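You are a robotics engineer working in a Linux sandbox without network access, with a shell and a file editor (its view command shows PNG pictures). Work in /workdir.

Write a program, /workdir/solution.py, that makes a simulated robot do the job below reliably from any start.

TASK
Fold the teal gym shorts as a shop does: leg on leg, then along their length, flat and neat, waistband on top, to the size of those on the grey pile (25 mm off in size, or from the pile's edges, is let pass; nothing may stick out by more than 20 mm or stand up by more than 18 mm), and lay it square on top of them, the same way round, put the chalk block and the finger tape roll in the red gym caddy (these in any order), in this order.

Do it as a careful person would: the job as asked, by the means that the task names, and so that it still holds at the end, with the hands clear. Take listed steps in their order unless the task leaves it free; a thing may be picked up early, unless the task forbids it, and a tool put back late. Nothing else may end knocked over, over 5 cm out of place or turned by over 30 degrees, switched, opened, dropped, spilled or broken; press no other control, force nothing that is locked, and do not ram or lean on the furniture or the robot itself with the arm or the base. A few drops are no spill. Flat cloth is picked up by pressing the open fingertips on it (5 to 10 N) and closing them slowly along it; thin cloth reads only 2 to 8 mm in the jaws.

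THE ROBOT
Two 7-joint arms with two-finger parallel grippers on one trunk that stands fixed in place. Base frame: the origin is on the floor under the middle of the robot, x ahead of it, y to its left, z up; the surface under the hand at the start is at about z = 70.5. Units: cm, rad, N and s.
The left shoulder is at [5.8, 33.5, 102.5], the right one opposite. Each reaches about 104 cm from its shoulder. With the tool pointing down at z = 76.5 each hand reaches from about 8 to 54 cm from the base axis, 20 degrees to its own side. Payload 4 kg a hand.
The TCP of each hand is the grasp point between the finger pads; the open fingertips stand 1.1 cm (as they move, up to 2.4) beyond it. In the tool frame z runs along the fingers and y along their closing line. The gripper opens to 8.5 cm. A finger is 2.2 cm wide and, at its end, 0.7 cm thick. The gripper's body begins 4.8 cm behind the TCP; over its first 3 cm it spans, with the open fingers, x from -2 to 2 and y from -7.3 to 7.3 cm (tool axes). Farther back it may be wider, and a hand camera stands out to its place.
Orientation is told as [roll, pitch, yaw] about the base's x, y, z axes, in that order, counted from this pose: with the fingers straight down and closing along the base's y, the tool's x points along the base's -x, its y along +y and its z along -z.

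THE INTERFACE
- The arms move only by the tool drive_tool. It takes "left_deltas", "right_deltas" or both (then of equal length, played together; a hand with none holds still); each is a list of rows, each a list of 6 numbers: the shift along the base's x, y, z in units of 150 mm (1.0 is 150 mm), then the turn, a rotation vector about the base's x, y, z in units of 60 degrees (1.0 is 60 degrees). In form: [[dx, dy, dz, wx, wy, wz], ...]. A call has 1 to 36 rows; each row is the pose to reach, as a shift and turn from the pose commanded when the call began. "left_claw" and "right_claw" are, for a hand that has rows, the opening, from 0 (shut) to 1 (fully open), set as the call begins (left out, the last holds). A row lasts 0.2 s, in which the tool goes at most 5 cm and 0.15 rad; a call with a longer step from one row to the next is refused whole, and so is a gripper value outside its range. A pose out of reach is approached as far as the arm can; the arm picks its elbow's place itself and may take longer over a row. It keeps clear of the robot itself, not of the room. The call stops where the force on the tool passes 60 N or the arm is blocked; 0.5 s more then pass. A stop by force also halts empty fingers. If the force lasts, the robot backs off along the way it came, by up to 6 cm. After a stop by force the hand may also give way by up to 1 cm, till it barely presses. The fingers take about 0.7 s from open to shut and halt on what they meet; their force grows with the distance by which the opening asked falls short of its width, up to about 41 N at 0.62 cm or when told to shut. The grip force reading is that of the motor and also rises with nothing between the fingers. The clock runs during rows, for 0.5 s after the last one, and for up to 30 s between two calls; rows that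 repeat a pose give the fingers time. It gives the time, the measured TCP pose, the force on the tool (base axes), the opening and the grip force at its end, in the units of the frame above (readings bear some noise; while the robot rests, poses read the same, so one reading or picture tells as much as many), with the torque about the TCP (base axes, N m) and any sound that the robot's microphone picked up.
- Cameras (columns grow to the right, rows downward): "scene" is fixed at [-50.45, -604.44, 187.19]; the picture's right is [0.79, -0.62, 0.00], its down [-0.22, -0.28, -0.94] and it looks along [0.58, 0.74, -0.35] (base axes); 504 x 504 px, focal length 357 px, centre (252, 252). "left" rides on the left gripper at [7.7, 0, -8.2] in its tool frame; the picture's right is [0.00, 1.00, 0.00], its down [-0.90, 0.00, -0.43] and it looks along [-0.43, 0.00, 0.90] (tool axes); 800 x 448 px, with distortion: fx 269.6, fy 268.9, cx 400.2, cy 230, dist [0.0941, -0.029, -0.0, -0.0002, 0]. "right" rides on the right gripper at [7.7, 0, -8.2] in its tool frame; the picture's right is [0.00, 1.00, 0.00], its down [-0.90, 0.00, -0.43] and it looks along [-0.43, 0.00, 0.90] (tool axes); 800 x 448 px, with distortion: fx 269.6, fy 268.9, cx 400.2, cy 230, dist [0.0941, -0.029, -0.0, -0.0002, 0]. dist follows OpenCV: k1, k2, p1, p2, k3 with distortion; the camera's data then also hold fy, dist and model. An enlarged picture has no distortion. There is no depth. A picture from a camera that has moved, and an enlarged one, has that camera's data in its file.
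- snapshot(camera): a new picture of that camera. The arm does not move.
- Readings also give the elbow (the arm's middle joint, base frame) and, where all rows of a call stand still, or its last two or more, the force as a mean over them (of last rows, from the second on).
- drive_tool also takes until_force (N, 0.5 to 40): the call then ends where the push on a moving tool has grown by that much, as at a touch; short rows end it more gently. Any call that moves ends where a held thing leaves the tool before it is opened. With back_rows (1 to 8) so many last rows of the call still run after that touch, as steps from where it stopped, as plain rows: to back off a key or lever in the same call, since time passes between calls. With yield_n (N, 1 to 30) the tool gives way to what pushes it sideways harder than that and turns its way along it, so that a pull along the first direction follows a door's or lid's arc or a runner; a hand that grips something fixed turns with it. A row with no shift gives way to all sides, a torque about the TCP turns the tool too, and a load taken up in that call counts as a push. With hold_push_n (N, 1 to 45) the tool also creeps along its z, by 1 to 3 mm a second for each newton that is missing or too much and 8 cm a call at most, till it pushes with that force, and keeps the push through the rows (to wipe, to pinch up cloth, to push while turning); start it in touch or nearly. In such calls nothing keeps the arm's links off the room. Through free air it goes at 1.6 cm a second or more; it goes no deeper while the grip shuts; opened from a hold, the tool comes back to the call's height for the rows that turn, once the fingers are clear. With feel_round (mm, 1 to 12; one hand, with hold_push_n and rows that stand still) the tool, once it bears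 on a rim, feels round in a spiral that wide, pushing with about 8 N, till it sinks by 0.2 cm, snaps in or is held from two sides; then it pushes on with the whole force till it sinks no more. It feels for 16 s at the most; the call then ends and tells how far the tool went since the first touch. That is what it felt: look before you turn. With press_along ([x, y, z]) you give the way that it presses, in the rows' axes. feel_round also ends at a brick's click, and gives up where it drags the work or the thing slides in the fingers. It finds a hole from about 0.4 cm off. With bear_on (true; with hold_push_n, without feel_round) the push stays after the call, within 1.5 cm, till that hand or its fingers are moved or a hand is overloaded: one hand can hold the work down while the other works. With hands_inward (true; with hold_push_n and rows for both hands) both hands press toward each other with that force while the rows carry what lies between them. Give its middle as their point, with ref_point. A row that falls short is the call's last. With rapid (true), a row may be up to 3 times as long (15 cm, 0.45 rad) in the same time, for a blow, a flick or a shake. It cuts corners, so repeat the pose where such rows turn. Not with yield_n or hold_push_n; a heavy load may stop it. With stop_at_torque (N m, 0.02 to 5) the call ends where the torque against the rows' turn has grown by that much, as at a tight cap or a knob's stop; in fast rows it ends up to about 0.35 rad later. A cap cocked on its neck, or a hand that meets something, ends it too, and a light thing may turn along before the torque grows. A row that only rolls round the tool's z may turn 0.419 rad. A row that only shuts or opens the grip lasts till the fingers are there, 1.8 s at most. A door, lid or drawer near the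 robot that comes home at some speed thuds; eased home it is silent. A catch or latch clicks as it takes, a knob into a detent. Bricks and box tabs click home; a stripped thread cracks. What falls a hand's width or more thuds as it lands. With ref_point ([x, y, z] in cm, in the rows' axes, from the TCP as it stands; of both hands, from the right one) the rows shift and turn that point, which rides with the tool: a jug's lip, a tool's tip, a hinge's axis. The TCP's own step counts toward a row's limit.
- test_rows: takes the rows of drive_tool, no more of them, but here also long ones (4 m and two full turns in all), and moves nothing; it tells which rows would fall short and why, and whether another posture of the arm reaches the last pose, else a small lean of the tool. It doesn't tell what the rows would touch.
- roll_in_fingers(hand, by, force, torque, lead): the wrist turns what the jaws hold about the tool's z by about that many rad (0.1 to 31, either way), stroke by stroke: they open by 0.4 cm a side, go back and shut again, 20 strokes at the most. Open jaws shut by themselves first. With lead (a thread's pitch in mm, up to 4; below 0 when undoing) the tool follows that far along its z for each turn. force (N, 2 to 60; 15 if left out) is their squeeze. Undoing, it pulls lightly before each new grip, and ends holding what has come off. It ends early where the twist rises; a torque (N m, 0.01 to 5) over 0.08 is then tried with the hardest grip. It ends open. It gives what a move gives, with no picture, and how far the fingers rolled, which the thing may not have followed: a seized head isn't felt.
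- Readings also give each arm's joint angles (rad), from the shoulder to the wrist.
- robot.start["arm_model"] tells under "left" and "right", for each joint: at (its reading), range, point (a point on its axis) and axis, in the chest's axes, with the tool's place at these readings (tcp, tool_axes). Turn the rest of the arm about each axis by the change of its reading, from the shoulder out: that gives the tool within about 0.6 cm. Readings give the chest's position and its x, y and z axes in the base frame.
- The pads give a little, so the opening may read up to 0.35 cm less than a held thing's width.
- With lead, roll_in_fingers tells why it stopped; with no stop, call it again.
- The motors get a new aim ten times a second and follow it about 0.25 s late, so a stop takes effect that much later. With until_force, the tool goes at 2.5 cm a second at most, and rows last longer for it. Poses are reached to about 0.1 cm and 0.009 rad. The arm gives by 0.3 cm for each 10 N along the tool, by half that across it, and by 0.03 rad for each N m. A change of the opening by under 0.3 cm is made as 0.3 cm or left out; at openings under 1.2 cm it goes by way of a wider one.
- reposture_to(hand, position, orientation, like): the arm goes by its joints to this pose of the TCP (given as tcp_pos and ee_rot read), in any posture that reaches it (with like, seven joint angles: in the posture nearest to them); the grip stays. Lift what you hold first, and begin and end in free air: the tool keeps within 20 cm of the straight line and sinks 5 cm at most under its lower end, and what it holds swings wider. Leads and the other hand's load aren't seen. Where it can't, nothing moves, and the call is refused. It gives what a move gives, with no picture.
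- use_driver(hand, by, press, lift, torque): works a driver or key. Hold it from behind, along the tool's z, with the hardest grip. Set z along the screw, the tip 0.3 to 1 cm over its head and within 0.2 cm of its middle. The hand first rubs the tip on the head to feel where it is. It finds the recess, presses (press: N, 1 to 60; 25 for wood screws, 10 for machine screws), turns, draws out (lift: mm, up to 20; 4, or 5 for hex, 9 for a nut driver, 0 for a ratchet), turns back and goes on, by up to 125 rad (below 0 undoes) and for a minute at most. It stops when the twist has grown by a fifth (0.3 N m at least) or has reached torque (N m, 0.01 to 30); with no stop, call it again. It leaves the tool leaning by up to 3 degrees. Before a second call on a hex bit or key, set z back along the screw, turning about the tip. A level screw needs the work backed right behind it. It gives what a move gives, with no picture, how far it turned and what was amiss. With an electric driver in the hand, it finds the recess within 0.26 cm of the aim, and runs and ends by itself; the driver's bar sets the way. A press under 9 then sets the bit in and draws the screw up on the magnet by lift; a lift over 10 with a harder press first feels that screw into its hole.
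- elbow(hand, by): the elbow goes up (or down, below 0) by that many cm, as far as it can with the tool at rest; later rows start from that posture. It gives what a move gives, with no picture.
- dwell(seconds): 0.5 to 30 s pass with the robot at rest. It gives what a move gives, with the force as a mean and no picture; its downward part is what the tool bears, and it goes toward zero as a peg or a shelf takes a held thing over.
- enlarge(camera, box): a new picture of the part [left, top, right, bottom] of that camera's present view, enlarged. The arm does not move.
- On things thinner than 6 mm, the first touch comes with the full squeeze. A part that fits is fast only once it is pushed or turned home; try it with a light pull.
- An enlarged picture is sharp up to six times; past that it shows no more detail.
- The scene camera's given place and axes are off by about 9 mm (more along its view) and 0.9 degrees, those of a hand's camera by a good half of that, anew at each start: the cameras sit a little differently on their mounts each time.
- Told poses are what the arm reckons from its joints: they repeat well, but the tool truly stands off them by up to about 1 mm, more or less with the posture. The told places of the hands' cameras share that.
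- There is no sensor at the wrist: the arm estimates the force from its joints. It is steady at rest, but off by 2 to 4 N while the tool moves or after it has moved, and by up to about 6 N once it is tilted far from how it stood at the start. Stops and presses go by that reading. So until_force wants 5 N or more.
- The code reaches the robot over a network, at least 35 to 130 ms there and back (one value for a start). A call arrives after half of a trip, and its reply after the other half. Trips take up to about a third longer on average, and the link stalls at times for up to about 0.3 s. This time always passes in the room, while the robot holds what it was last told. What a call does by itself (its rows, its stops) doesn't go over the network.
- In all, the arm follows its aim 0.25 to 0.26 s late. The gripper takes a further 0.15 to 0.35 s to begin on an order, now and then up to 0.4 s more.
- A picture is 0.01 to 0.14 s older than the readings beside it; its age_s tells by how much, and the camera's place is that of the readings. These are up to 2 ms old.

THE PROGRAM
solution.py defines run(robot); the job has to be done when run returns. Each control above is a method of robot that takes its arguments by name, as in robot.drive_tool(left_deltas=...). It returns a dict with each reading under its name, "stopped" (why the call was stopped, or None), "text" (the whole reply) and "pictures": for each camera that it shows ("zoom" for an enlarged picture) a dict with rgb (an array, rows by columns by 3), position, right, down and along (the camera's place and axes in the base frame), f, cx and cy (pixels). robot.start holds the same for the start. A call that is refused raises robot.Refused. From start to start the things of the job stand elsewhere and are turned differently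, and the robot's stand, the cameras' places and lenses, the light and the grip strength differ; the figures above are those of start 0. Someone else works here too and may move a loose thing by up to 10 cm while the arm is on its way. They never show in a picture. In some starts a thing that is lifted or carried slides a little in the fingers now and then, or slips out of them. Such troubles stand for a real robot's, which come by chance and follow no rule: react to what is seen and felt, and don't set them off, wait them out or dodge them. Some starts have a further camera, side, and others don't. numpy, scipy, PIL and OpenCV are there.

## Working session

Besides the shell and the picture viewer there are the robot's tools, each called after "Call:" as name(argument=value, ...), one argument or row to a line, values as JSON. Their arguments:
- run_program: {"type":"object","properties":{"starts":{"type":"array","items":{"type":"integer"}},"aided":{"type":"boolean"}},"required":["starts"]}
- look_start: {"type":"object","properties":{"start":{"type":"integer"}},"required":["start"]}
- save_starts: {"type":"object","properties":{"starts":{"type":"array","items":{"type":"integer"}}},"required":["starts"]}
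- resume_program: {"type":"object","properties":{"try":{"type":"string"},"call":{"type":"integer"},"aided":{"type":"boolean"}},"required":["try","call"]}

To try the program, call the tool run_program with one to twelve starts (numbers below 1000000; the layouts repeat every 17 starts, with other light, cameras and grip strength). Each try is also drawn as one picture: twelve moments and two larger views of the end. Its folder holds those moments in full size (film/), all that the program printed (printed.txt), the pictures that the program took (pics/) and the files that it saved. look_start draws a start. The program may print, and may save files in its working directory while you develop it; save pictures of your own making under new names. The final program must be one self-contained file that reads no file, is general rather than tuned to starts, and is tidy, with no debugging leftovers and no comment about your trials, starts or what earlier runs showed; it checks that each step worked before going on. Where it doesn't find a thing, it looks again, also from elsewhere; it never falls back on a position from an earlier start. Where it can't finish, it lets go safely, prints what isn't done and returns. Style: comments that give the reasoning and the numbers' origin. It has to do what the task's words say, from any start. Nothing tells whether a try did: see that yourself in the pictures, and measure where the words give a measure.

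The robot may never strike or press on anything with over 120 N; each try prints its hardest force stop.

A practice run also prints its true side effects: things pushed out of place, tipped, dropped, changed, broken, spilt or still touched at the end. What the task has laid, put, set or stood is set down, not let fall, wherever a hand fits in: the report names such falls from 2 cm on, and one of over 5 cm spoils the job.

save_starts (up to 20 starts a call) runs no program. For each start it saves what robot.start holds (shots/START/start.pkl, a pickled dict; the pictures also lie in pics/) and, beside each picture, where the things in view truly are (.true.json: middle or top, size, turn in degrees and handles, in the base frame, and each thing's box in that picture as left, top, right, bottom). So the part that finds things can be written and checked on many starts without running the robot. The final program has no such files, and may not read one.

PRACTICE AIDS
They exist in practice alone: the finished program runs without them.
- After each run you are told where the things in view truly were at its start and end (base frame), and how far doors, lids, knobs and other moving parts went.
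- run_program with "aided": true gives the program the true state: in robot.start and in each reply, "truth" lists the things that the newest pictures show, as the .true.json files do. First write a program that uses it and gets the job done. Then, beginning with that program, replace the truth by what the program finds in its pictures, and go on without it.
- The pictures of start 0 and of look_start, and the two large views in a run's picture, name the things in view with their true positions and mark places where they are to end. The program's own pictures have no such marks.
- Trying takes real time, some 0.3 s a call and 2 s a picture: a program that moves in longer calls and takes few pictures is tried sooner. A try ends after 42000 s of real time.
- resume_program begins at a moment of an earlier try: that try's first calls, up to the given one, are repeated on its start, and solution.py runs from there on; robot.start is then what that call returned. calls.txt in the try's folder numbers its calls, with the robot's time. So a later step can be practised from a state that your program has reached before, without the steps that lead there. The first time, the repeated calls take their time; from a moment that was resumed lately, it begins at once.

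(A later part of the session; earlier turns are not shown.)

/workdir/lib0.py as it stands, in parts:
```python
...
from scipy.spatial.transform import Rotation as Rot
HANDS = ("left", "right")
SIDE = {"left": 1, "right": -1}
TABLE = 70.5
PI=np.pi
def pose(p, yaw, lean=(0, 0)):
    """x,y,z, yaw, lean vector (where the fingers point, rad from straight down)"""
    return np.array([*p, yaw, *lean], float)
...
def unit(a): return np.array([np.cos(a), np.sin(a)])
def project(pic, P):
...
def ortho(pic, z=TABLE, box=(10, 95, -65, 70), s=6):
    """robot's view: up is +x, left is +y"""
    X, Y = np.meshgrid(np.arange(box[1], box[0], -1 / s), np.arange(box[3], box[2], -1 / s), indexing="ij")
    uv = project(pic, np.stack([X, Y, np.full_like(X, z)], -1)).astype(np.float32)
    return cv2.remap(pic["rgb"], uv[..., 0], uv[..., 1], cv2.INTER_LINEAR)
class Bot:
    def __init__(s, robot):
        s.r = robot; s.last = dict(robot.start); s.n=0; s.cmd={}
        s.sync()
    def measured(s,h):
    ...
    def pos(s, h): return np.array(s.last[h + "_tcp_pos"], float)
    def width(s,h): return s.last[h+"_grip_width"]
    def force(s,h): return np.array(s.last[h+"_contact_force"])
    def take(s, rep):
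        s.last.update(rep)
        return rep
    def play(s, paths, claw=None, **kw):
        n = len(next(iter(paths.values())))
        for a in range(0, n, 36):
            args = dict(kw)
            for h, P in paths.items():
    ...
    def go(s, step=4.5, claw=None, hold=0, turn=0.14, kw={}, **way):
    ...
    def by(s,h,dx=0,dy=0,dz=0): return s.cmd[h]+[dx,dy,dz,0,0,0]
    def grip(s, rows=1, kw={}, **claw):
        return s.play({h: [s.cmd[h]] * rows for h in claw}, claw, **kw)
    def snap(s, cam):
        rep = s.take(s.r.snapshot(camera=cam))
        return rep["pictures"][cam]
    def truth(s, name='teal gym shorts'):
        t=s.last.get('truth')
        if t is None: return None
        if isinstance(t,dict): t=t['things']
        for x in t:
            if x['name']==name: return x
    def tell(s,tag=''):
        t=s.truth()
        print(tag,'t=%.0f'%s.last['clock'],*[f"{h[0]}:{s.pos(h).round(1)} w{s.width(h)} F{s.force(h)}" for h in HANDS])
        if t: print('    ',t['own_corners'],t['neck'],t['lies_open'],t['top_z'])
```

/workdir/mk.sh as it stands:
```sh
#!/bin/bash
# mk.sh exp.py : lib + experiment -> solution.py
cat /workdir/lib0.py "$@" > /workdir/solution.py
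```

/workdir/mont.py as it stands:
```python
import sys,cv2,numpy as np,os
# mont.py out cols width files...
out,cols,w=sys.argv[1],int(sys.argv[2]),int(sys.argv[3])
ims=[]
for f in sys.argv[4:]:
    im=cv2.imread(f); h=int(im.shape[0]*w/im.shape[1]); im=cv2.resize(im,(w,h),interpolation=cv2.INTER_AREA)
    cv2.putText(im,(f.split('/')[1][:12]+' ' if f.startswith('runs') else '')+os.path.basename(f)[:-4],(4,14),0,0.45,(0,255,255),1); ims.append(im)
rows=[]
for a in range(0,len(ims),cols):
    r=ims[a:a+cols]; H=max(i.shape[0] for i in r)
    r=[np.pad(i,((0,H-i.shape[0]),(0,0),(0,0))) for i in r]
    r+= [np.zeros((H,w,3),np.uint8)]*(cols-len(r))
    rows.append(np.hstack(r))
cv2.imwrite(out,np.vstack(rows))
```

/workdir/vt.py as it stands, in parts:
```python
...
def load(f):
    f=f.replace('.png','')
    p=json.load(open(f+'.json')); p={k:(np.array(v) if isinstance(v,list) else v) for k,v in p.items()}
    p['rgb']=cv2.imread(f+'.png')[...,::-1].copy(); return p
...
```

View /workdir/tmp/m.png

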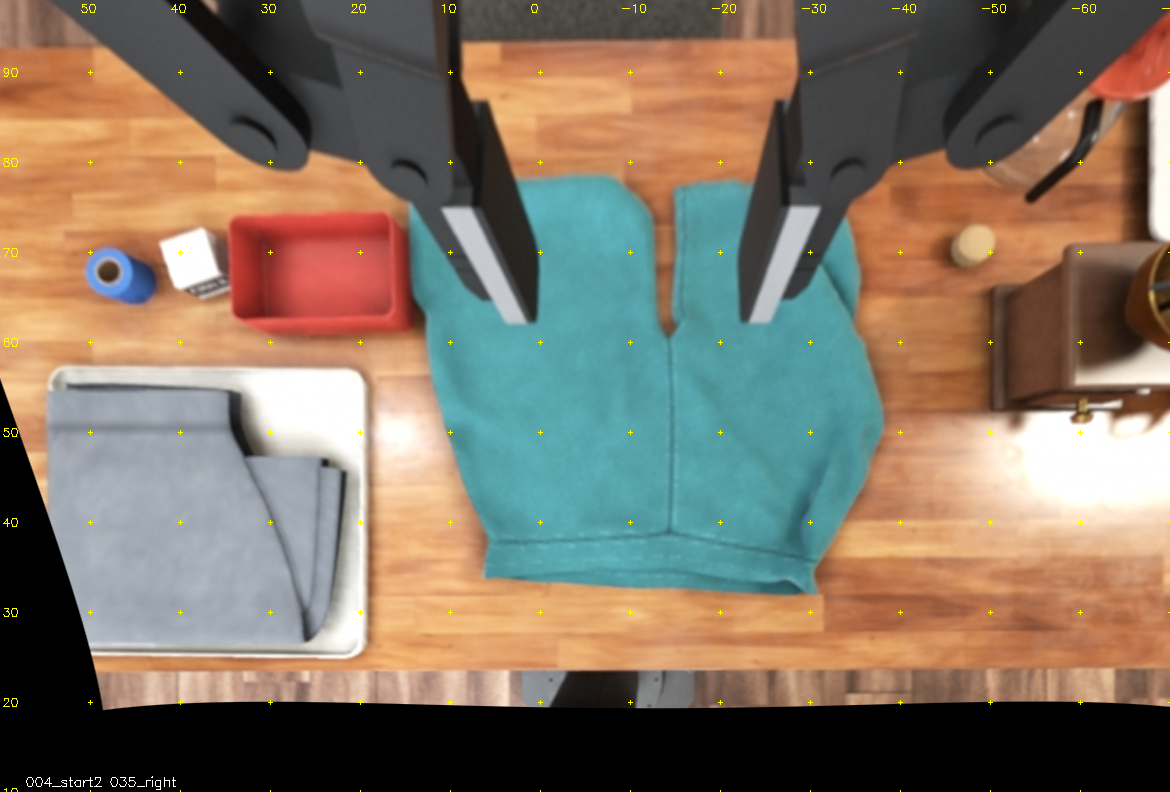

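```bash
cd /workdir; cat >> lib0.py <<'E'
SHOULDER={h:np.array([5.8,33.5*SIDE[h],102.5]) for h in HANDS}
def axis_z(lean):
    a=np.hypot(*lean); 
    return np.array([*(np.array(lean)*np.sinc(a/PI)),-np.cos(a)])
def auto_lean(h,p,lo=33,hi=69):
    """least lean that keeps the wrist at a comfortable distance from the shoulder"""
    p=np.array(p,float); r=(p-SHOULDER[h])[:2]; r/=np.linalg.norm(r)
    for a in sorted(np.arange(-0.8,1.5,0.02),key=abs):
        d=np.linalg.norm(p-31*axis_z(r*a)-SHOULDER[h])
        if lo<=d<=hi: return r*a
    return r*1.2
def tip(w): return 2.4-1.3*(w/8.5)**3
def tpose(h,p,yaw,lean=None,w=0):
    """pose that puts the fingertips' middle at p"""
    p=np.array(p,float)
    lean=auto_lean(h,p+[0,0,2.4]) if lean is None else np.array(lean,float)
    return pose(p-axis_z(lean)*tip(w),yaw,lean)
def overview(b,h='right',y=-12,x=36):
    b.go(claw={h:1},**{h:pose([x,y,125],PI*SIDE[h],(0.55,0))})
    return b.snap(h)
def pinch(b,h,xy,yaw,w=5,lean=None,z=TABLE,push=7,above=8):
    q=tpose(h,[*xy,z+1.2],yaw,lean,w)
    b.go(claw={h:w/8.5},**{h:[q+[0,0,above,0,0,0],q]})
    b.grip(rows=4,kw=dict(hold_push_n=push,press_along=[0,0,-1]),**{h:w/8.5}); b.tell('pressed')
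    b.grip(rows=5,kw=dict(hold_push_n=push,press_along=[0,0,-1]),**{h:0}); b.tell('shut')
E
cat > e4.py <<'E'
def run(robot):
    t=time.time()
    b=Bot(robot); print(b.cmd)
    b.go(left=pose([42,45,105],3.14),right=pose([48,-14,108],-PI))
    overview(b); print(b.last['text'])
    z=robot.enlarge(camera='right',box=[230,40,570,330]); print(z['pictures']['zoom']['rgb'].shape)
    b.go(right=pose([55,-30,95],-PI))
    pinch(b,'right',(70,-31.5),-PI,w=6)
    b.snap('right')
    b.go(right=b.by('right',dz=13,dy=-3,dx=-2)); b.snap('right'); b.tell('lift')
    b.go(right=b.by('right',dz=-12,dy=-5,dx=2),step=2); b.snap('right'); b.tell('down')
    b.grip(rows=2,right=0.6)
    b.go(right=b.by('right',dz=15))
    overview(b); b.tell('end')
    z=robot.enlarge(camera='right',box=[230,40,570,330])
    print(time.time()-t)
E
./mk.sh e4.py
```

```text
(no output)
```

Call:
resume_program(
  try="004_start2",
  call=28,
  aided=true,
)

```text
start 2: the program ran to its end; ended at 76 s after 18 calls; force stops 0; side effects: none; picture: runs/005_start2/film.png
truly, at the start (base frame, cm): teal gym shorts middle [50.5, -12.3, 74.0], its own corners (two of the hem, then the upper outer ends) [[55.4, -13.4, 70.6], [54.9, -1.6, 70.6], [43.8, -0.4, 71.0], [41.5, -15.2, 70.7]], the middle of its top edge [48.4, -4.6, 70.6], 18% lying open; chalk block middle [68.6, 36.6, 72.0], turned -72.0 degrees; red gym caddy top [66.7, 22.4, 70.9], turned -89.0 degrees; finger tape roll middle [67.3, 45.8, 71.7], turned -69.0 degrees; folded gym shorts middle [41.0, 36.4, 73.3], turned -90.0 degrees; gym caddy middle [66.7, 22.4, 72.7], turned -89.0 degrees; coffee mill crank middle [59.0, -63.7, 90.3], turned to 0.0 degrees (shut 0.0, open 360.0); coffee mill middle [59.0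, -57.0, 78.8], turned -90.0 degrees; linen tray middle [41.4, 37.0, 71.1], turned -91.0 degrees; folded gym shorts middle [40.2, 36.3, 71.7], turned -92.0 degrees; coffee pad middle [70.0, -47.5, 72.3], turned 0.0 degrees; coffee mill drawer middle [56.8, -57.0, 73.7], slid to 0.0 (shut 0.0, open 7.5); coffee pad middle [70.0, -47.5, 71.1], turned 0.0 degrees
truly, at the end (base frame, cm): teal gym shorts middle [56.1, -15.6, 71.1], its own corners (two of the hem, then the upper outer ends) [[71.3, -41.4, 70.7], [77.1, 8.1, 70.7], [35.9, 4.1, 73.4], [32.6, -29.6, 72.2]], the middle of its top edge [33.5, -11.7, 70.7], 83% lying open; chalk block middle [68.6, 36.6, 72.0], turned -72.0 degrees; red gym caddy top [66.7, 22.4, 70.9], turned -89.0 degrees; finger tape roll middle [67.3, 45.8, 71.7], turned -69.0 degrees; folded gym shorts middle [41.0, 36.4, 73.3], turned -90.0 degrees; folded gym shorts middle [40.2, 36.3, 71.7], turned -92.0 degrees; linen tray middle [41.4, 37.0, 71.1], turned -91.0 degrees
truly, parts that move: coffee mill crank turns from 0 (shut) to 360 (open) degrees: 0 at the start, 0 to 0 on the way, 0 at the end; coffee mill drawer slides from 0 (shut) to 75 (open) mm: 0 at the start, 0 to 0 on the way, 0 at the end
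{'left': array([3.99400000e+01, 3.59700000e+01, 1.09600000e+02, 3.14822131e+00,
       1.79731410e-02, 4.11879535e-03]), 'right': array([ 4.80500000e+01, -1.25700000e+01,  1.12010000e+02, -4.56261069e-04,
       -1.81998477e-01,  5.02771019e-03])}
taken
(448, 800, 3)
pressed t=59 l:[ 42.  45. 105.] w5.07 F[ 1.2 -0.6  2.8] r:[ 70.1 -31.6  72.8] w6.05 F[-0.1 -1.7  3.6]
     [[70.8, -33.0, 70.7], [77.2, 8.8, 70.7], [34.2, 5.4, 73.4], [32.8, -29.6, 72.4]] [32.6, -11.4, 70.7] 0.81 74.6
shut t=65 l:[ 42.  45. 105.] w5.07 F[ 1.1 -0.6  2.8] r:[ 70.2 -31.5  73.4] w0.65 F[-0.3  1.9  6.5]
     [[70.8, -31.7, 70.8], [77.2, 8.8, 70.7], [34.3, 5.4, 73.4], [32.8, -29.6, 72.4]] [32.5, -11.4, 70.7] 0.81 74.9
lift t=67 l:[ 42.  45. 105.] w5.07 F[ 1.3 -0.5  2.7] r:[ 68.1 -34.5  85.9] w0.48 F[0.  1.6 0. ]
     [[68.5, -34.6, 83.2], [77.2, 8.8, 70.7], [34.6, 5.0, 73.4], [32.7, -29.6, 72.3]] [32.6, -11.5, 70.7] 0.79 87.4
down t=70 l:[ 42.  45. 105.] w5.07 F[1.4 0.  2.7] r:[ 70.  -39.6  73.8] w0.48 F[-1.3  0.6  1.7]
     [[70.6, -39.7, 71.1], [77.1, 8.1, 70.7], [35.9, 4.1, 73.4], [32.6, -29.6, 72.2]] [33.6, -11.7, 70.7] 0.83 75.3
end t=76 l:[ 42.  45. 105.] w5.07 F[ 1. -1.  2.] r:[ 35.8 -12.  124.4] w8.53 F[ 4.6 -0.2 -0.5]
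     [[71.3, -41.4, 70.7], [77.1, 8.1, 70.7], [35.9, 4.1, 73.4], [32.6, -29.6, 72.2]] [33.5, -11.7, 70.7] 0.83 74.9
419.4642724990845
```

```bash
cd /workdir; tail -3 runs/004_start2/calls.txt; ls runs/005*/pics/*.png
```

```text
26 38.4 s drive_tool
27 44.0 s drive_tool
28 44.1 s snapshot
runs/005_start2/pics/037_right.png
runs/005_start2/pics/041_right.png
runs/005_start2/pics/042_zoom.png
runs/005_start2/pics/049_right.png
runs/005_start2/pics/051_right.png
runs/005_start2/pics/053_right.png
runs/005_start2/pics/058_right.png
runs/005_start2/pics/059_zoom.png
```

```bash
cd /workdir; P=runs/005_start2/pics; python3 mont.py tmp/m.png 2 700 $P/041_right.png $P/042_zoom.png $P/051_right.png $P/059_zoom.png; tail -20 runs/005_start2/calls.txt | tr '\n' ';'; ls -la --time-style=full-iso runs/005_start2 runs/004_start2 | cut -c30-; top -bn1 | head -12
```

```text
27 44.0 s drive_tool;28 44.1 s snapshot;29 49.4 s drive_tool;30 51.7 s drive_tool;31 51.8 s snapshot;32 51.8 s enlarge;33 55.0 s drive_tool;34 57.7 s drive_tool;35 59.0 s drive_tool;36 65.4 s drive_tool;37 65.4 s snapshot;38 67.1 s drive_tool;39 67.1 s snapshot;40 69.8 s drive_tool;41 69.9 s snapshot;42 71.9 s drive_tool;43 73.2 s drive_tool;44 76.4 s drive_tool;45 76.4 s snapshot;46 76.5 s enlarge;

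096 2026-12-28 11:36:35.030477138 +0000 .
096 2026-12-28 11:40:08.406484937 +0000 ..
544 1970-01-01 00:00:00.000000000 +0000 calls.txt
096 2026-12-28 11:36:35.022477138 +0000 film
092 1970-01-01 00:00:00.000000000 +0000 film.png
096 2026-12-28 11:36:12.639944662 +0000 pics
188 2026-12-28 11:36:12.650476320 +0000 printed.txt
977 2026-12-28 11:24:23.225572196 +0000 solution.py



096 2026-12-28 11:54:52.430517247 +0000 .
096 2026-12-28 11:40:08.406484937 +0000 ..
906 1970-01-01 00:00:00.000000000 +0000 calls.txt
096 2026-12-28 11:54:52.422517247 +0000 film
651 1970-01-01 00:00:00.000000000 +0000 film.png
096 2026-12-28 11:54:22.547916988 +0000 pics
354 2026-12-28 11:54:22.558516155 +0000 printed.txt
887 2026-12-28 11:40:08.413400819 +0000 solution.py
top - 11:55:21 up  1:04,  0 users,  load average: 0.00, 0.00, 0.00
Tasks: 80 total, 1 running, 79 sleep, 0 d-sleep, 0 stopped, 0 zombie
%Cpu(s):  0.0 us,  0.0 sy,  0.0 ni, 97.6 id,  2.4 wa,  0.0 hi,  0.0 si,  0.0 st 
MiB Mem :   3984.7 total,   3735.9 free,    279.5 used,    181.5 buff/cache     
MiB Swap:      0.0 total,      0.0 free,      0.0 used.   3705.3 avail Mem 

  PID USER      PR  NI    VIRT    RES    SHR S  %CPU  %MEM     TIME+ COMMAND
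    1 root      10 -10   64652  12616   9956 S   0.0   0.3   0:07.70 process_a+
    2 root      20   0       0      0      0 S   0.0   0.0   0:00.00 kthreadd
    3 root      20   0       0      0      0 S   0.0   0.0   0:00.00 pool_work+
    4 root       0 -20       0      0      0 I   0.0   0.0   0:00.00 kworker/R+
    5 root       0 -20       0      0      0 I   0.0   0.0   0:00.00 kworker/R+
```

View /workdir/tmp/m.png

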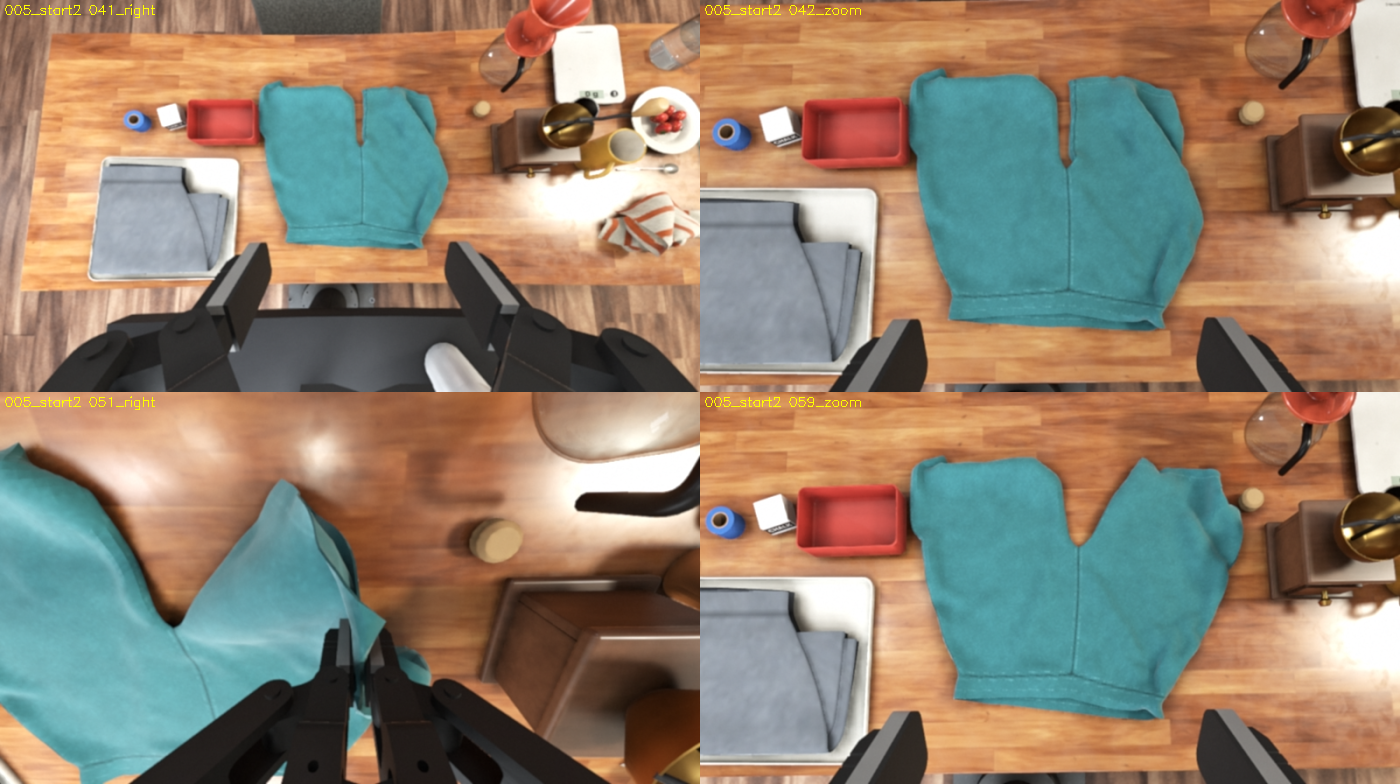

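```bash
cd /workdir; cat >> lib0.py <<'E'
from scipy import ndimage as ndi
BOX=(10,100,-70,75); S=5
def to_xy(rc): rc=np.asarray(rc,float); return np.stack([BOX[1]-rc[...,0]/S,BOX[3]-rc[...,1]/S],-1)
def to_rc(xy): xy=np.asarray(xy,float); return np.stack([(BOX[1]-xy[...,0])*S,(BOX[3]-xy[...,1])*S],-1)
def teal(rgb):
    f=cv2.GaussianBlur(rgb,(0,0),0.8).astype(np.float32); r,g,bl=f[...,0],f[...,1],f[...,2]
    return (g>r*1.15+6)&(bl>r*1.1+4)&(g>bl*0.78)
def biggest(m):
    l,n=ndi.label(m)
    return l==1+np.argmax(ndi.sum(m,l,range(1,n+1))) if n else m
def cloth_map(pic,z=TABLE+0.7):
    return ndi.binary_fill_holes(biggest(teal(ortho(pic,z,BOX,S))))
def inside(m,xy):
    rc=np.round(to_rc(xy)).astype(int); return m[np.clip(rc[...,0],0,m.shape[0]-1),np.clip(rc[...,1],0,m.shape[1]-1)]
def outline(m):
    c=max(cv2.findContours(m.astype(np.uint8),cv2.RETR_EXTERNAL,cv2.CHAIN_APPROX_NONE)[0],key=len)[:,0,::-1]
    return to_xy(c)
def zoom(b,h,pic,x=(18,92),y=(-55,25)):
    uv=project(pic,[[a,c,TABLE] for a in x for c in y]); lo=np.maximum(uv.min(0),0); hi=np.minimum(uv.max(0),[799,447])
    return b.r.enlarge(camera=h,box=[int(lo[0]),int(lo[1]),int(hi[0]),int(hi[1])])['pictures']['zoom']
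def pinch2(b,spec,push=8,above=8,z=TABLE):
    """spec: hand -> (xy,yaw,w,lean)"""
    q={h:tpose(h,[*s[0],z+1.0],s[1],s[3],s[2]) for h,s in spec.items()}
    cl={h:s[2]/8.5 for h,s in spec.items()}
    b.go(claw=cl,**{h:[q[h]+[0,0,above,0,0,0],q[h]] for h in q})
    b.grip(rows=5,kw=dict(hold_push_n=push,press_along=[0,0,-1]),**cl); b.tell('pressed')
    b.grip(rows=2,kw=dict(hold_push_n=push,press_along=[0,0,-1]),**{h:0 for h in q}); b.tell('shut')
E
cat > e5.py <<'E'
def run(robot):
    t0=time.time()
    b=Bot(robot); print(b.cmd)
    A=np.array(b.truth()['own_corners'][3][:2])
    b.go(left=pose([36,25,125],PI,(0.55,0)),right=pose([A[0]-1,A[1],88],0))
    pic=b.snap('left'); zoom(b,'left',pic,y=(-30,70))
    T=b.last['truth']; T=T['things'] if isinstance(T,dict) else T
    pile=max([t for t in T if t['name']=='folded gym shorts'],key=lambda t:t['centre'][2])
    tray=b.truth('linen tray')['centre']; x0=A[0]-18; yc=min(tray[1]-17.5,b.truth('red gym caddy')['top'][1]-8.5)-30
    print('x0,yc',x0,yc)
    pinch2(b,{'right':(A+[0.3,0],0,4.5,(0,0))},above=4)
    b.go(right=[b.by('right',dz=12),tpose('right',[x0+45,yc-6,137],0)],hold=2); b.snap('left'); b.tell('hang')
    b.go(right=[tpose('right',[x0+45,yc-6,128],0),tpose('right',[x0+8,yc-10,84],0)],left=[pose([36,15,125],PI,(0.55,0))]*2)
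    pic=b.snap('left'); zoom(b,'left',pic); b.tell('laid')
    B=np.array(b.truth()['own_corners'][2][:2]); N=np.array(b.truth()['centre'][:2])
    d=np.array([0.3,-1.0]); d/=np.linalg.norm(d)
    yawB=PI+np.arctan2(d[1],d[0])
    pinch2(b,{'left':(B+d*1.0,yawB,5.5,(0,0))}); b.snap('left')
    xs=x0+12
    b.go(left=[b.by('left',dz=12),tpose('left',[xs+6,yc+13,122],PI),tpose('left',[xs,yc+17.5,121],PI)],
         right=[b.by('right',dz=12),tpose('right',[xs+6,yc-13,122],0),tpose('right',[xs,yc-17.5,121],0)],hold=2)
    b.snap('left'); b.tell('both')
    b.go(step=3.5,left=[tpose('left',[x0+4,yc+17.5,119],PI),tpose('left',[x0+50,yc+17.5,75],PI),tpose('left',[x0+53,yc+17.5,72],PI)],
         right=[tpose('right',[x0+4,yc-17.5,119],0),tpose('right',[x0+50,yc-17.5,75],0),tpose('right',[x0+53,yc-17.5,72],0)])
    b.tell('down'); b.grip(rows=3,left=0.5,right=0.5)
    b.go(left=[b.by('left',dz=8),pose([36,yc+5,125],PI,(0.55,0))],right=[b.by('right',dz=8),pose([55,yc-45,112],0)],claw={'left':1})
    pic=b.snap('left'); m=cloth_map(zoom(b,'left',pic)); b.tell('open'); print('real',time.time()-t0)
    # centre pinch
    O=outline(m); cs=np.array(b.truth()['own_corners'])[:,:2]
    mid=(cs[2]+cs[3])/2; v=cs[2]-cs[3]; v/=np.linalg.norm(v); u=np.array([v[1],-v[0]])
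    ts=np.arange(-6,6,0.1); W=mid+u*ts[inside(m,mid+ts[:,None]*u)].max()
    a=(O-W)@u; c=(O-W)@v; near=(abs(c)<7)&(a<-20); K=O[near][np.argmax(a[near])]; hem=a[abs(c)<14].min()
    G=None
    for s in np.arange(hem+5,(K-W)@u,0.5):
        ts=np.arange(-9,9,0.1); out=ts[~inside(m,W+u*s+ts[:,None]*v)]
        if len(out)<45: G=W+u*s+v*(out.mean() if len(out) else (K-W)@v); print('gap',len(out)/10); break
    if G is None: G=W+u*(hem+5)+v*((K-W)@v)
    print('W',W,'K',K,'hem',hem,'G',G)
    Wp=W-u*2; ang=np.arctan2(u[1],u[0]); span=np.linalg.norm(Wp-G)
    b.go(left=pose([G[0],G[1]+12,95],PI),right=pose([Wp[0]-4,Wp[1]-10,92],0,(0.2,0)))
    pinch2(b,{'left':(G,PI+ang,8.5,(0,0)),'right':(Wp,min(ang,0.1),6,(0.25,0))}); b.snap('left'); b.snap('right')
    xl=x0+10; ye=yc+12
    P=lambda y,z:dict(left=tpose('left',[xl,y,z],PI),right=tpose('right',[xl+span,y,z],0))
    def path(*ps): return {h:[p[h] for p in ps] for h in HANDS}
    b.go(step=3.5,**path({h:b.by(h,dz=10) for h in HANDS},P(ye-20,101),P(ye-32,100)),hold=2); b.snap('left'); b.snap('right'); b.tell('half hang')
    b.go(step=3,**path(P(ye-30,96),P(ye-3,73.5),P(ye,72))); b.snap('left'); b.snap('right'); b.tell('half down')
    b.grip(rows=3,left=0.5,right=0.5)
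    b.go(left=[b.by('left',dz=8),pose([36,yc+5,125],PI,(0.55,0))],right=[b.by('right',dz=8),pose([55,yc-45,112],0)],claw={'left':1})
    pic=b.snap('left'); m=cloth_map(zoom(b,'left',pic)); b.tell('half'); print('real',time.time()-t0)
    # fold line pinch
    O=outline(m); xf=np.percentile(O[:,0],96)-28.5
    ys=np.arange(-60,30,0.1); ys=ys[inside(m,np.c_[ys*0+xf,ys])]; print('fold',xf,ys.min(),ys.max())
    yl,yr=ys.max()-2.5,ys.min()+3
    b.go(left=pose([xf,yl+8,95],PI/2),right=pose([xf,yr-8,95],-PI/2))
    pinch2(b,{'left':((xf,yl),1.5*PI,7,(0,-0.2)),'right':((xf,yr),-1.5*PI,7,(0,0.2))}); b.snap('left'); b.snap('right')
    pa=np.radians(pile['yaw']+90); u=unit(pa); v=unit(pa+PI/2); C=np.array(pile['centre'][:2]); zt=74.1
    def P(s,z):
        l=C+u*(s-13.9)+v*(15.85-3.5); r=l-v*(yl-yr)
        return dict(left=tpose('left',[*l,z],1.5*PI+pa,-v*0.45),right=tpose('right',[*r,z],-1.5*PI+pa,v*(0.75 if s>10 else 0.4)))
    b.go(step=3.5,**path({h:b.by(h,dz=15) for h in HANDS},{h:b.by(h,dz=32) for h in HANDS},P(28,zt+29)),hold=2); b.snap('left'); b.snap('right'); b.tell('fold hang')
    b.go(step=2.5,**path(P(28,zt+24),P(5,zt+3),P(3,zt+1.2))); b.snap('left'); b.snap('right'); b.tell('fold down')
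    b.grip(rows=3,left=0.5,right=0.5)
    b.go(left=[b.by('left',dz=8),pose([C[0]-12,C[1],110],PI,(0.5,0))],right=[b.by('right',dz=8),pose([45,-15,100],-PI)],claw={'left':1})
    pic=b.snap('left'); zoom(b,'left',pic,x=(C[0]-20,C[0]+20),y=(C[1]-25,C[1]+25)); b.tell('done'); print('real',time.time()-t0)
E
./mk.sh e5.py; python3 - <<'E'
import sys; sys.path.insert(0,'/workdir')
from vt import *
m=cloth_map(load('runs/005_start2/pics/042_zoom.png')); print(m.sum()/25, outline(m).min(0), outline(m).max(0))
E
which gcc cc g++ clang
```

```text
1986.28 [ 32.4 -38.2] [79.4 13.8]
which: no gcc in (/usr/local/sbin:/usr/local/bin:/usr/sbin:/usr/bin:/sbin:/bin)
which: no cc in (/usr/local/sbin:/usr/local/bin:/usr/sbin:/usr/bin:/sbin:/bin)
which: no g++ in (/usr/local/sbin:/usr/local/bin:/usr/sbin:/usr/bin:/sbin:/bin)
which: no clang in (/usr/local/sbin:/usr/local/bin:/usr/sbin:/usr/bin:/sbin:/bin)
```

Call:
run_program(
  starts=[2,3,7],
  aided=true,
)

```text
start 2: the program crashed; ended at 6 s after 3 calls; force stops 0; side effects: none; picture: runs/006_start2/film.png
truly, at the start (base frame, cm): teal gym shorts middle [50.5, -12.3, 74.0], its own corners (two of the hem, then the upper outer ends) [[55.4, -13.4, 70.6], [54.9, -1.6, 70.6], [43.8, -0.4, 71.0], [41.5, -15.2, 70.7]], the middle of its top edge [48.4, -4.6, 70.6], 18% lying open; chalk block middle [68.6, 36.6, 72.0], turned -72.0 degrees; red gym caddy top [66.7, 22.4, 70.9], turned -89.0 degrees; finger tape roll middle [67.3, 45.8, 71.7], turned -69.0 degrees; folded gym shorts middle [41.0, 36.4, 73.3], turned -90.0 degrees; gym caddy middle [66.7, 22.4, 72.7], turned -89.0 degrees; coffee mill crank middle [59.0, -63.7, 90.3], turned to 0.0 degrees (shut 0.0, open 360.0); coffee mill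 middle [59.0, -57.0, 78.8], turned -90.0 degrees; linen tray middle [41.4, 37.0, 71.1], turned -91.0 degrees; folded gym shorts middle [40.2, 36.3, 71.7], turned -92.0 degrees; coffee pad middle [70.0, -47.5, 72.3], turned 0.0 degrees; coffee mill drawer middle [56.8, -57.0, 73.7], slid to 0.0 (shut 0.0, open 7.5); coffee pad middle [70.0, -47.5, 71.1], turned 0.0 degrees
truly, at the end (base frame, cm): teal gym shorts middle [50.5, -12.3, 74.0], its own corners (two of the hem, then the upper outer ends) [[55.4, -13.4, 70.6], [54.9, -1.6, 70.6], [43.8, -0.4, 71.0], [41.5, -15.2, 70.7]], the middle of its top edge [48.4, -4.6, 70.6], 18% lying open; chalk block middle [68.6, 36.6, 72.0], turned -72.0 degrees; red gym caddy top [66.7, 22.4, 70.9], turned -89.0 degrees; finger tape roll middle [67.3, 45.8, 71.7], turned -69.0 degrees
truly, parts that move: coffee mill crank turns from 0 (shut) to 360 (open) degrees: 0 at the start, 0 to 0 on the way, 0 at the end; coffee mill drawer slides from 0 (shut) to 75 (open) mm: 0 at the start, 0 to 0 on the way, 0 at the end
{'left': array([ 44.18,  12.63, 104.86,   0.  ,   0.  ,   0.  ]), 'right': array([ 4.84200000e+01, -2.47900000e+01,  1.00370000e+02,  1.99800000e-03,
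        2.00399333e-03, -1.99599734e-03])}
Traceback (most recent call last):
  File "solution.py", line 159, in run
    pile=max([t for t in T if t['name']=='folded gym shorts'],key=lambda t:t['centre'][2])
ValueError: max() iterable argument is empty

start 3: the program crashed; ended at 6 s after 3 calls; force stops 0; side effects: none; picture: runs/006_start3/film.png
truly, at the start (base frame, cm): teal gym shorts middle [45.5, 2.7, 74.0], its own corners (two of the hem, then the upper outer ends) [[50.4, 1.6, 70.6], [49.9, 13.4, 70.6], [38.8, 14.6, 71.0], [36.5, -0.2, 70.7]], the middle of its top edge [43.4, 10.4, 70.6], 18% lying open; chalk block middle [64.7, 52.0, 72.0], turned -122.0 degrees; red gym caddy top [63.2, 36.5, 70.9], turned -90.0 degrees; finger tape roll middle [61.6, 62.8, 71.7], turned -107.0 degrees; gym caddy middle [63.2, 36.5, 72.7], turned -90.0 degrees; folded gym shorts middle [37.8, 47.5, 73.3], turned -90.0 degrees; folded gym shorts middle [37.0, 47.4, 71.7], turned -93.0 degrees; linen tray middle [38.2, 48.0, 71.1], turned -92.0 degrees
truly, at the end (base frame, cm): teal gym shorts middle [45.5, 2.7, 74.0], its own corners (two of the hem, then the upper outer ends) [[50.4, 1.6, 70.6], [49.9, 13.4, 70.6], [38.8, 14.6, 71.0], [36.5, -0.2, 70.7]], the middle of its top edge [43.4, 10.4, 70.6], 18% lying open; chalk block middle [64.7, 52.0, 72.0], turned -122.0 degrees; red gym caddy top [63.2, 36.5, 70.9], turned -90.0 degrees; finger tape roll middle [61.6, 62.8, 71.7], turned -107.0 degrees
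{'left': array([5.09100000e+01, 3.66300000e+01, 9.83700000e+01, 6.28318531e+00,
       0.00000000e+00, 2.00000000e-03]), 'right': array([ 3.75700000e+01, -1.94000000e+00,  1.03160000e+02,  2.00200000e-03,
        1.99599333e-03,  2.00399733e-03])}
Traceback (most recent call last):
  File "solution.py", line 159, in run
    pile=max([t for t in T if t['name']=='folded gym shorts'],key=lambda t:t['centre'][2])
ValueError: max() iterable argument is empty

start 7: the program crashed; ended at 6 s after 3 calls; force stops 0; side effects: none; picture: runs/006_start7/film.png
truly, at the start (base frame, cm): teal gym shorts middle [55.2, 4.5, 74.0], its own corners (two of the hem, then the upper outer ends) [[60.0, 3.5, 70.6], [59.3, 15.2, 70.6], [48.2, 16.2, 71.0], [46.2, 1.4, 70.7]], the middle of its top edge [52.9, 12.1, 70.6], 18% lying open; chalk block middle [71.1, 45.6, 72.0], turned -78.0 degrees; red gym caddy top [72.8, 31.7, 70.9], turned -92.0 degrees; finger tape roll middle [72.6, 53.3, 71.7], turned -94.0 degrees; folded gym shorts middle [48.9, 46.7, 73.3], turned -88.0 degrees; coffee mill crank middle [64.0, -53.7, 90.3], turned to 0.0 degrees (shut 0.0, open 360.0); coffee mill middle [64.0, -47.0, 78.8], turned -90.0 degrees; folded gym shorts middle [48.1, 46.5, 71.7], turned -91.0 degrees; coffee mill drawer middle [61.8, -47.0, 73.7], slid to 0.0 (shut 0.0, open 7.5); coffee pad middle [75.0, -37.5, 72.3], turned 0.0 degrees; linen tray middle [49.2, 47.2, 71.1], turned -89.0 degrees; coffee pad middle [75.0, -37.5, 71.1], turned 0.0 degrees
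truly, at the end (base frame, cm): teal gym shorts middle [55.2, 4.5, 74.0], its own corners (two of the hem, then the upper outer ends) [[60.0, 3.5, 70.6], [59.3, 15.2, 70.6], [48.2, 16.2, 71.0], [46.2, 1.4, 70.7]], the middle of its top edge [52.9, 12.1, 70.6], 18% lying open; chalk block middle [71.1, 45.6, 72.0], turned -78.0 degrees; red gym caddy top [72.8, 31.7, 70.9], turned -92.0 degrees; finger tape roll middle [72.6, 53.3, 71.7], turned -94.0 degrees; gym caddy middle [72.8, 31.7, 72.7], turned -92.0 degrees
truly, parts that move: coffee mill crank turns from 0 (shut) to 360 (open) degrees: 0 at the start, 0 to 0 on the way, 0 at the end; coffee mill drawer slides from 0 (shut) to 75 (open) mm: 0 at the start, 0 to 0 on the way, 0 at the end
{'left': array([3.62700000e+01, 6.91200000e+01, 1.04610000e+02, 6.27918531e+00,
       3.99998933e-06, 9.99992000e-04]), 'right': array([ 5.1640e+01, -1.7080e+01,  1.0013e+02, -2.0000e-03,  0.0000e+00,
        0.0000e+00])}
Traceback (most recent call last):
  File "solution.py", line 159, in run
    pile=max([t for t in T if t['name']=='folded gym shorts'],key=lambda t:t['centre'][2])
ValueError: max() iterable argument is empty
```

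```bash
cd /workdir; ls runs
```

```text
002_start2
003_start2
004_start2
005_start2
006_start2
006_start3
006_start7
```

```bash
cd /workdir; python3 - <<'E'
s=open('lib0.py').read()
s=s.replace("""        s.last.update(rep)
        return rep""","""        s.last.update(rep)
        t=rep.get('truth') or []
        for x in (t['things'] if isinstance(t,dict) else t):
            if x['name']=='folded gym shorts' and x['centre'][2]<72.5: continue
            s.known[x['name']]=x
        return rep""")
s=s.replace("s.n=0; s.cmd={}\n","s.n=0; s.cmd={}; s.known={}; s.take(robot.start)\n")
a=s.index("        t=s.last.get('truth')\n"); b=s.index("    def tell")
s=s[:a]+"        return s.known.get(name)\n"+s[b:]
s=s.replace("""print(tag,'t=%.0f'%s.last['clock'],*[f"{h[0]}:{s.pos(h).round(1)} w{s.width(h)} F{s.force(h)}" for h in HANDS])
        if t: print('    ',t['own_corners'],t['neck'],t['lies_open'],t['top_z'])""","""print(tag,'t=%.0f'%s.last['clock'],*[f"{h[0]}:{s.pos(h).round(1)} w{s.width(h)} F{s.force(h).round()}" for h in HANDS],*([str(t['own_corners']).replace(' ',''),t['neck'],t['lies_open'],t['top_z']] if t else []))""")
s=s.replace("HANDS = (","np.set_printoptions(suppress=True,precision=2,linewidth=200)\nHANDS = (")
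open('lib0.py','w').write(s)
s=open('e5.py').read()
s=s.replace("""    T=b.last['truth']; T=T['things'] if isinstance(T,dict) else T
    pile=max([t for t in T if t['name']=='folded gym shorts'],key=lambda t:t['centre'][2])
""","    pile=b.truth('folded gym shorts')\n").replace("; print(b.cmd)","")
open('e5.py','w').write(s)
E
cat > fake.py <<'E'
import pickle,json,glob,sys,numpy as np,runpy
from scipy.spatial.transform import Rotation as Rot
from vt import load
class Fake:
    class Refused(Exception): pass
    def __init__(s,i,pic):
        s.start=pickle.load(open(f'shots/{i}/start.pkl','rb')); s.pic=load(pic)
        s.start['truth']=[t for f in glob.glob(f'shots/{i}/pics/*.true.json') for t in json.load(open(f))['things']]
        s.st={k:v for k,v in s.start.items() if k not in('pictures','truth')}
    def drive_tool(s,**k):
        n=0
        for h in('left','right'):
            D=k.get(h+'_deltas')
            if D is None: continue
            D=np.array(D); n=len(D); assert 1<=n<=36
            P=np.vstack([np.zeros(3),D[:,:3]*15]); R=Rot.from_rotvec(np.vstack([np.zeros(3),D[:,3:]*np.pi/3]))
            m=3 if k.get('rapid') else 1
            assert np.linalg.norm(np.diff(P,axis=0),axis=1).max()<=5*m
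            assert (R[1:]*R[:-1].inv()).magnitude().max()<=0.15*m
            p0=np.array(s.st[h+'_tcp_pos']); r0=Rot.from_euler('xyz',s.st[h+'_ee_rot'])
            W=p0+P+31*(R*r0).apply([0,0,1]); d=np.linalg.norm(W-[5.8,33.5*(1 if h=='left' else -1),102.5],axis=1)
            if d.max()>72 or d.min()<27: print('!! reach',h,d.min().round(),d.max().round(),p0+P[np.argmax(abs(d-50))])
            s.st[h+'_tcp_pos']=list(p0+P[-1]); s.st[h+'_ee_rot']=list((R[-1]*r0).as_euler('xyz'))
            if h+'_claw' in k: assert 0<=k[h+'_claw']<=1; s.st[h+'_grip_width']=max(0.3,8.5*k[h+'_claw'])
        s.st['clock']+=0.2*n+0.6
        return {**s.st,'pictures':{}}
    def snapshot(s,camera): return {'stopped':None,'text':'','pictures':{camera:s.pic}}
    def enlarge(s,camera,box): return {'stopped':None,'text':'','pictures':{'zoom':s.pic}}
    def dwell(s,seconds): s.st['clock']+=seconds; return {**s.st,'pictures':{}}
if __name__=='__main__':
    f=Fake(int(sys.argv[1]),sys.argv[2])
    for t in f.start['truth']:
        if t['name'].startswith('teal') and len(sys.argv)>3: t['own_corners']=[[70,-32,70],[77,8,70],[34,-29,70],[33,5,70]]
    runpy.run_path('solution.py')['run'](f)
E
./mk.sh e5.py; python3 fake.py 2 runs/005_start2/pics/042_zoom.png x | cut -c1-120;  python3 fake.py 7 runs/005_start2/pics/042_zoom.png x | grep '!!'
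```

```text
x0,yc 15 -16.1
pressed t=9 l:[ 36.  25. 125.] w8.53 F[0. 0. 0.] r:[33.3  5.  73.7] w4.5 F[0. 0. 0.] [[70,-32,70],[77,8,70],[34,-29,70],
shut t=10 l:[ 36.  25. 125.] w8.53 F[0. 0. 0.] r:[33.3  5.  73.7] w0.3 F[0. 0. 0.] [[70,-32,70],[77,8,70],[34,-29,70],[3
hang t=15 l:[ 36.  25. 125.] w8.53 F[0. 0. 0.] r:[ 58.4 -22.4 138.7] w0.3 F[0. 0. 0.] [[70,-32,70],[77,8,70],[34,-29,70]
laid t=18 l:[ 36.  15. 125.] w8.53 F[0. 0. 0.] r:[ 23.9 -25.7  86.2] w0.3 F[0. 0. 0.] [[70,-32,70],[77,8,70],[34,-29,70]
pressed t=24 l:[ 34.3 -30.   73.5] w5.5 F[0. 0. 0.] r:[ 23.9 -25.7  86.2] w0.3 F[0. 0. 0.] [[70,-32,70],[77,8,70],[34,-2
shut t=25 l:[ 34.3 -30.   73.5] w0.3 F[0. 0. 0.] r:[ 23.9 -25.7  86.2] w0.3 F[0. 0. 0.] [[70,-32,70],[77,8,70],[34,-29,7
both t=29 l:[ 27.    1.4 123.4] w0.3 F[0. 0. 0.] r:[ 27.  -33.6 123.4] w0.3 F[0. 0. 0.] [[70,-32,70],[77,8,70],[34,-29,7
down t=34 l:[67.9  1.4 74.4] w0.3 F[0. 0. 0.] r:[ 68.  -33.6  74.4] w0.3 F[0. 0. 0.] [[70,-32,70],[77,8,70],[34,-29,70],
open t=39 l:[ 36.  -11.1 125. ] w8.5 F[0. 0. 0.] r:[ 55.  -61.1 112. ] w4.25 F[0. 0. 0.] [[70,-32,70],[77,8,70],[34,-29,
real 0.05565595626831055Traceback (most recent call last):
  File "/workdir/fake.py", line 34, in <module>
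    runpy.run_path('solution.py')['run'](f)
    ~~~~~~~~~~~~~~~~~~~~~~~~~~~~~~~~~~~~^^^
  File "solution.py", line 180, in run
    mid=(cs[2]+cs[3])/2; v=cs[2]-cs[3]; v/=np.linalg.norm(v); u=np.array([v[1],-v[0]])
                                        ^^^^^^^^^^^^^^^^^^^^
numpy._core._exceptions._UFuncOutputCastingError: Cannot cast ufunc 'divide' output from dtype('float64') to dtype('int64') with casting rule 'same_kind'
Traceback (most recent call last):
  File "/workdir/fake.py", line 34, in <module>
    runpy.run_path('solution.py')['run'](f)
    ~~~~~~~~~~~~~~~~~~~~~~~~~~~~~~~~~~~~^^^
  File "solution.py", line 180, in run
    mid=(cs[2]+cs[3])/2; v=cs[2]-cs[3]; v/=np.linalg.norm(v); u=np.array([v[1],-v[0]])
                                        ^^^^^^^^^^^^^^^^^^^^
numpy._core._exceptions._UFuncOutputCastingError: Cannot cast ufunc 'divide' output from dtype('float64') to dtype('int64') with casting rule 'same_kind'
```

```bash
cd /workdir; sed -i 's/\[\[70,-32,70\]/[[70.,-32,70]/' fake.py; python3 fake.py 2 runs/005_start2/pics/042_zoom.png x | cut -c1-100 | tail -n +11;  python3 fake.py 7 runs/005_start2/pics/042_zoom.png x | grep '!!'
```

```text
real 0.03673911094665527
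gap 2.6
W [ 32.9  -12.02] K [ 60.6 -14.8] hem -45.50999122705132 G [ 73.49 -14.18]
!! reach left 66.0 80.0 [73.49 -2.18 95.  ]
!! reach left 80.0 83.0 [ 73.49 -14.18  80.6 ]
!! reach left 83.0 83.0 [ 73.49 -14.18  72.6 ]
pressed t=49 l:[ 73.5 -14.2  72.6] w8.5 F[0. 0. 0.] r:[ 34.4 -12.   73.4] w6.0 F[0. 0. 0.] [[70.0,-3
!! reach left 83.0 83.0 [ 73.49 -14.18  72.6 ]
shut t=50 l:[ 73.5 -14.2  72.6] w0.3 F[0. 0. 0.] r:[ 34.4 -12.   73.4] w0.3 F[0. 0. 0.] [[70.0,-32,7
!! reach left 68.0 84.0 [ 73.49 -14.18  82.6 ]
half hang t=58 l:[ 24.8 -35.4 102.3] w0.3 F[0. 0. 0.] r:[ 63.7 -36.1 102.4] w0.3 F[0. 0. 0.] [[70.0,
half down t=62 l:[25.  -4.1 74.4] w0.3 F[0. 0. 0.] r:[63.7 -4.1 74.4] w0.3 F[0. 0. 0.] [[70.0,-32,70
half t=67 l:[ 36.  -11.1 125. ] w8.5 F[0. 0. 0.] r:[ 55.  -61.1 112. ] w4.25 F[0. 0. 0.] [[70.0,-32,
real 0.06981229782104492
fold 49.5 -38.09999999999969 9.400000000000986
pressed t=78 l:[49.5  7.2 73.1] w7.0 F[0. 0. 0.] r:[ 49.5 -35.4  73.1] w7.0 F[0. 0. 0.] [[70.0,-32,7
shut t=79 l:[49.5  7.2 73.1] w0.3 F[0. 0. 0.] r:[ 49.5 -35.4  73.1] w0.3 F[0. 0. 0.] [[70.0,-32,70],
fold hang t=85 l:[ 55.1  49.8 105.3] w0.3 F[0. 0. 0.] r:[ 55.1   5.1 104.9] w0.3 F[0. 0. 0.] [[70.0,
fold down t=89 l:[30.1 49.8 77.5] w0.3 F[0. 0. 0.] r:[30.1  5.8 77.5] w0.3 F[0. 0. 0.] [[70.0,-32,70
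done t=94 l:[ 29.   36.4 110. ] w8.5 F[0. 0. 0.] r:[ 45. -15. 100.] w4.25 F[0. 0. 0.] [[70.0,-32,70]
real 0.07883358001708984
!! reach left 62.0 80.0 [73.49 -2.18 95.  ]
!! reach left 80.0 83.0 [ 73.49 -14.18  80.6 ]
!! reach left 83.0 83.0 [ 73.49 -14.18  72.6 ]
!! reach left 83.0 83.0 [ 73.49 -14.18  72.6 ]
!! reach left 61.0 84.0 [ 73.49 -14.18  82.6 ]
!! reach left 48.0 76.0 [ 62.52  60.58 105.26]
!! reach left 51.0 76.0 [ 62.52  60.58 105.26]
```

```bash
cd /workdir; sed -i 's/1.5\*PI+pa,-v\*0.45)/1.5*PI+pa,-v*0.45 if s<10 else u*0.25)/' e5.py; ./mk.sh e5.py; python3 fake.py 7 runs/005_start2/pics/042_zoom.png x | grep '!!' | tail -2
```

```text
!! reach left 83.0 83.0 [ 73.49 -14.18  72.6 ]
!! reach left 61.0 84.0 [ 73.49 -14.18  82.6 ]
```

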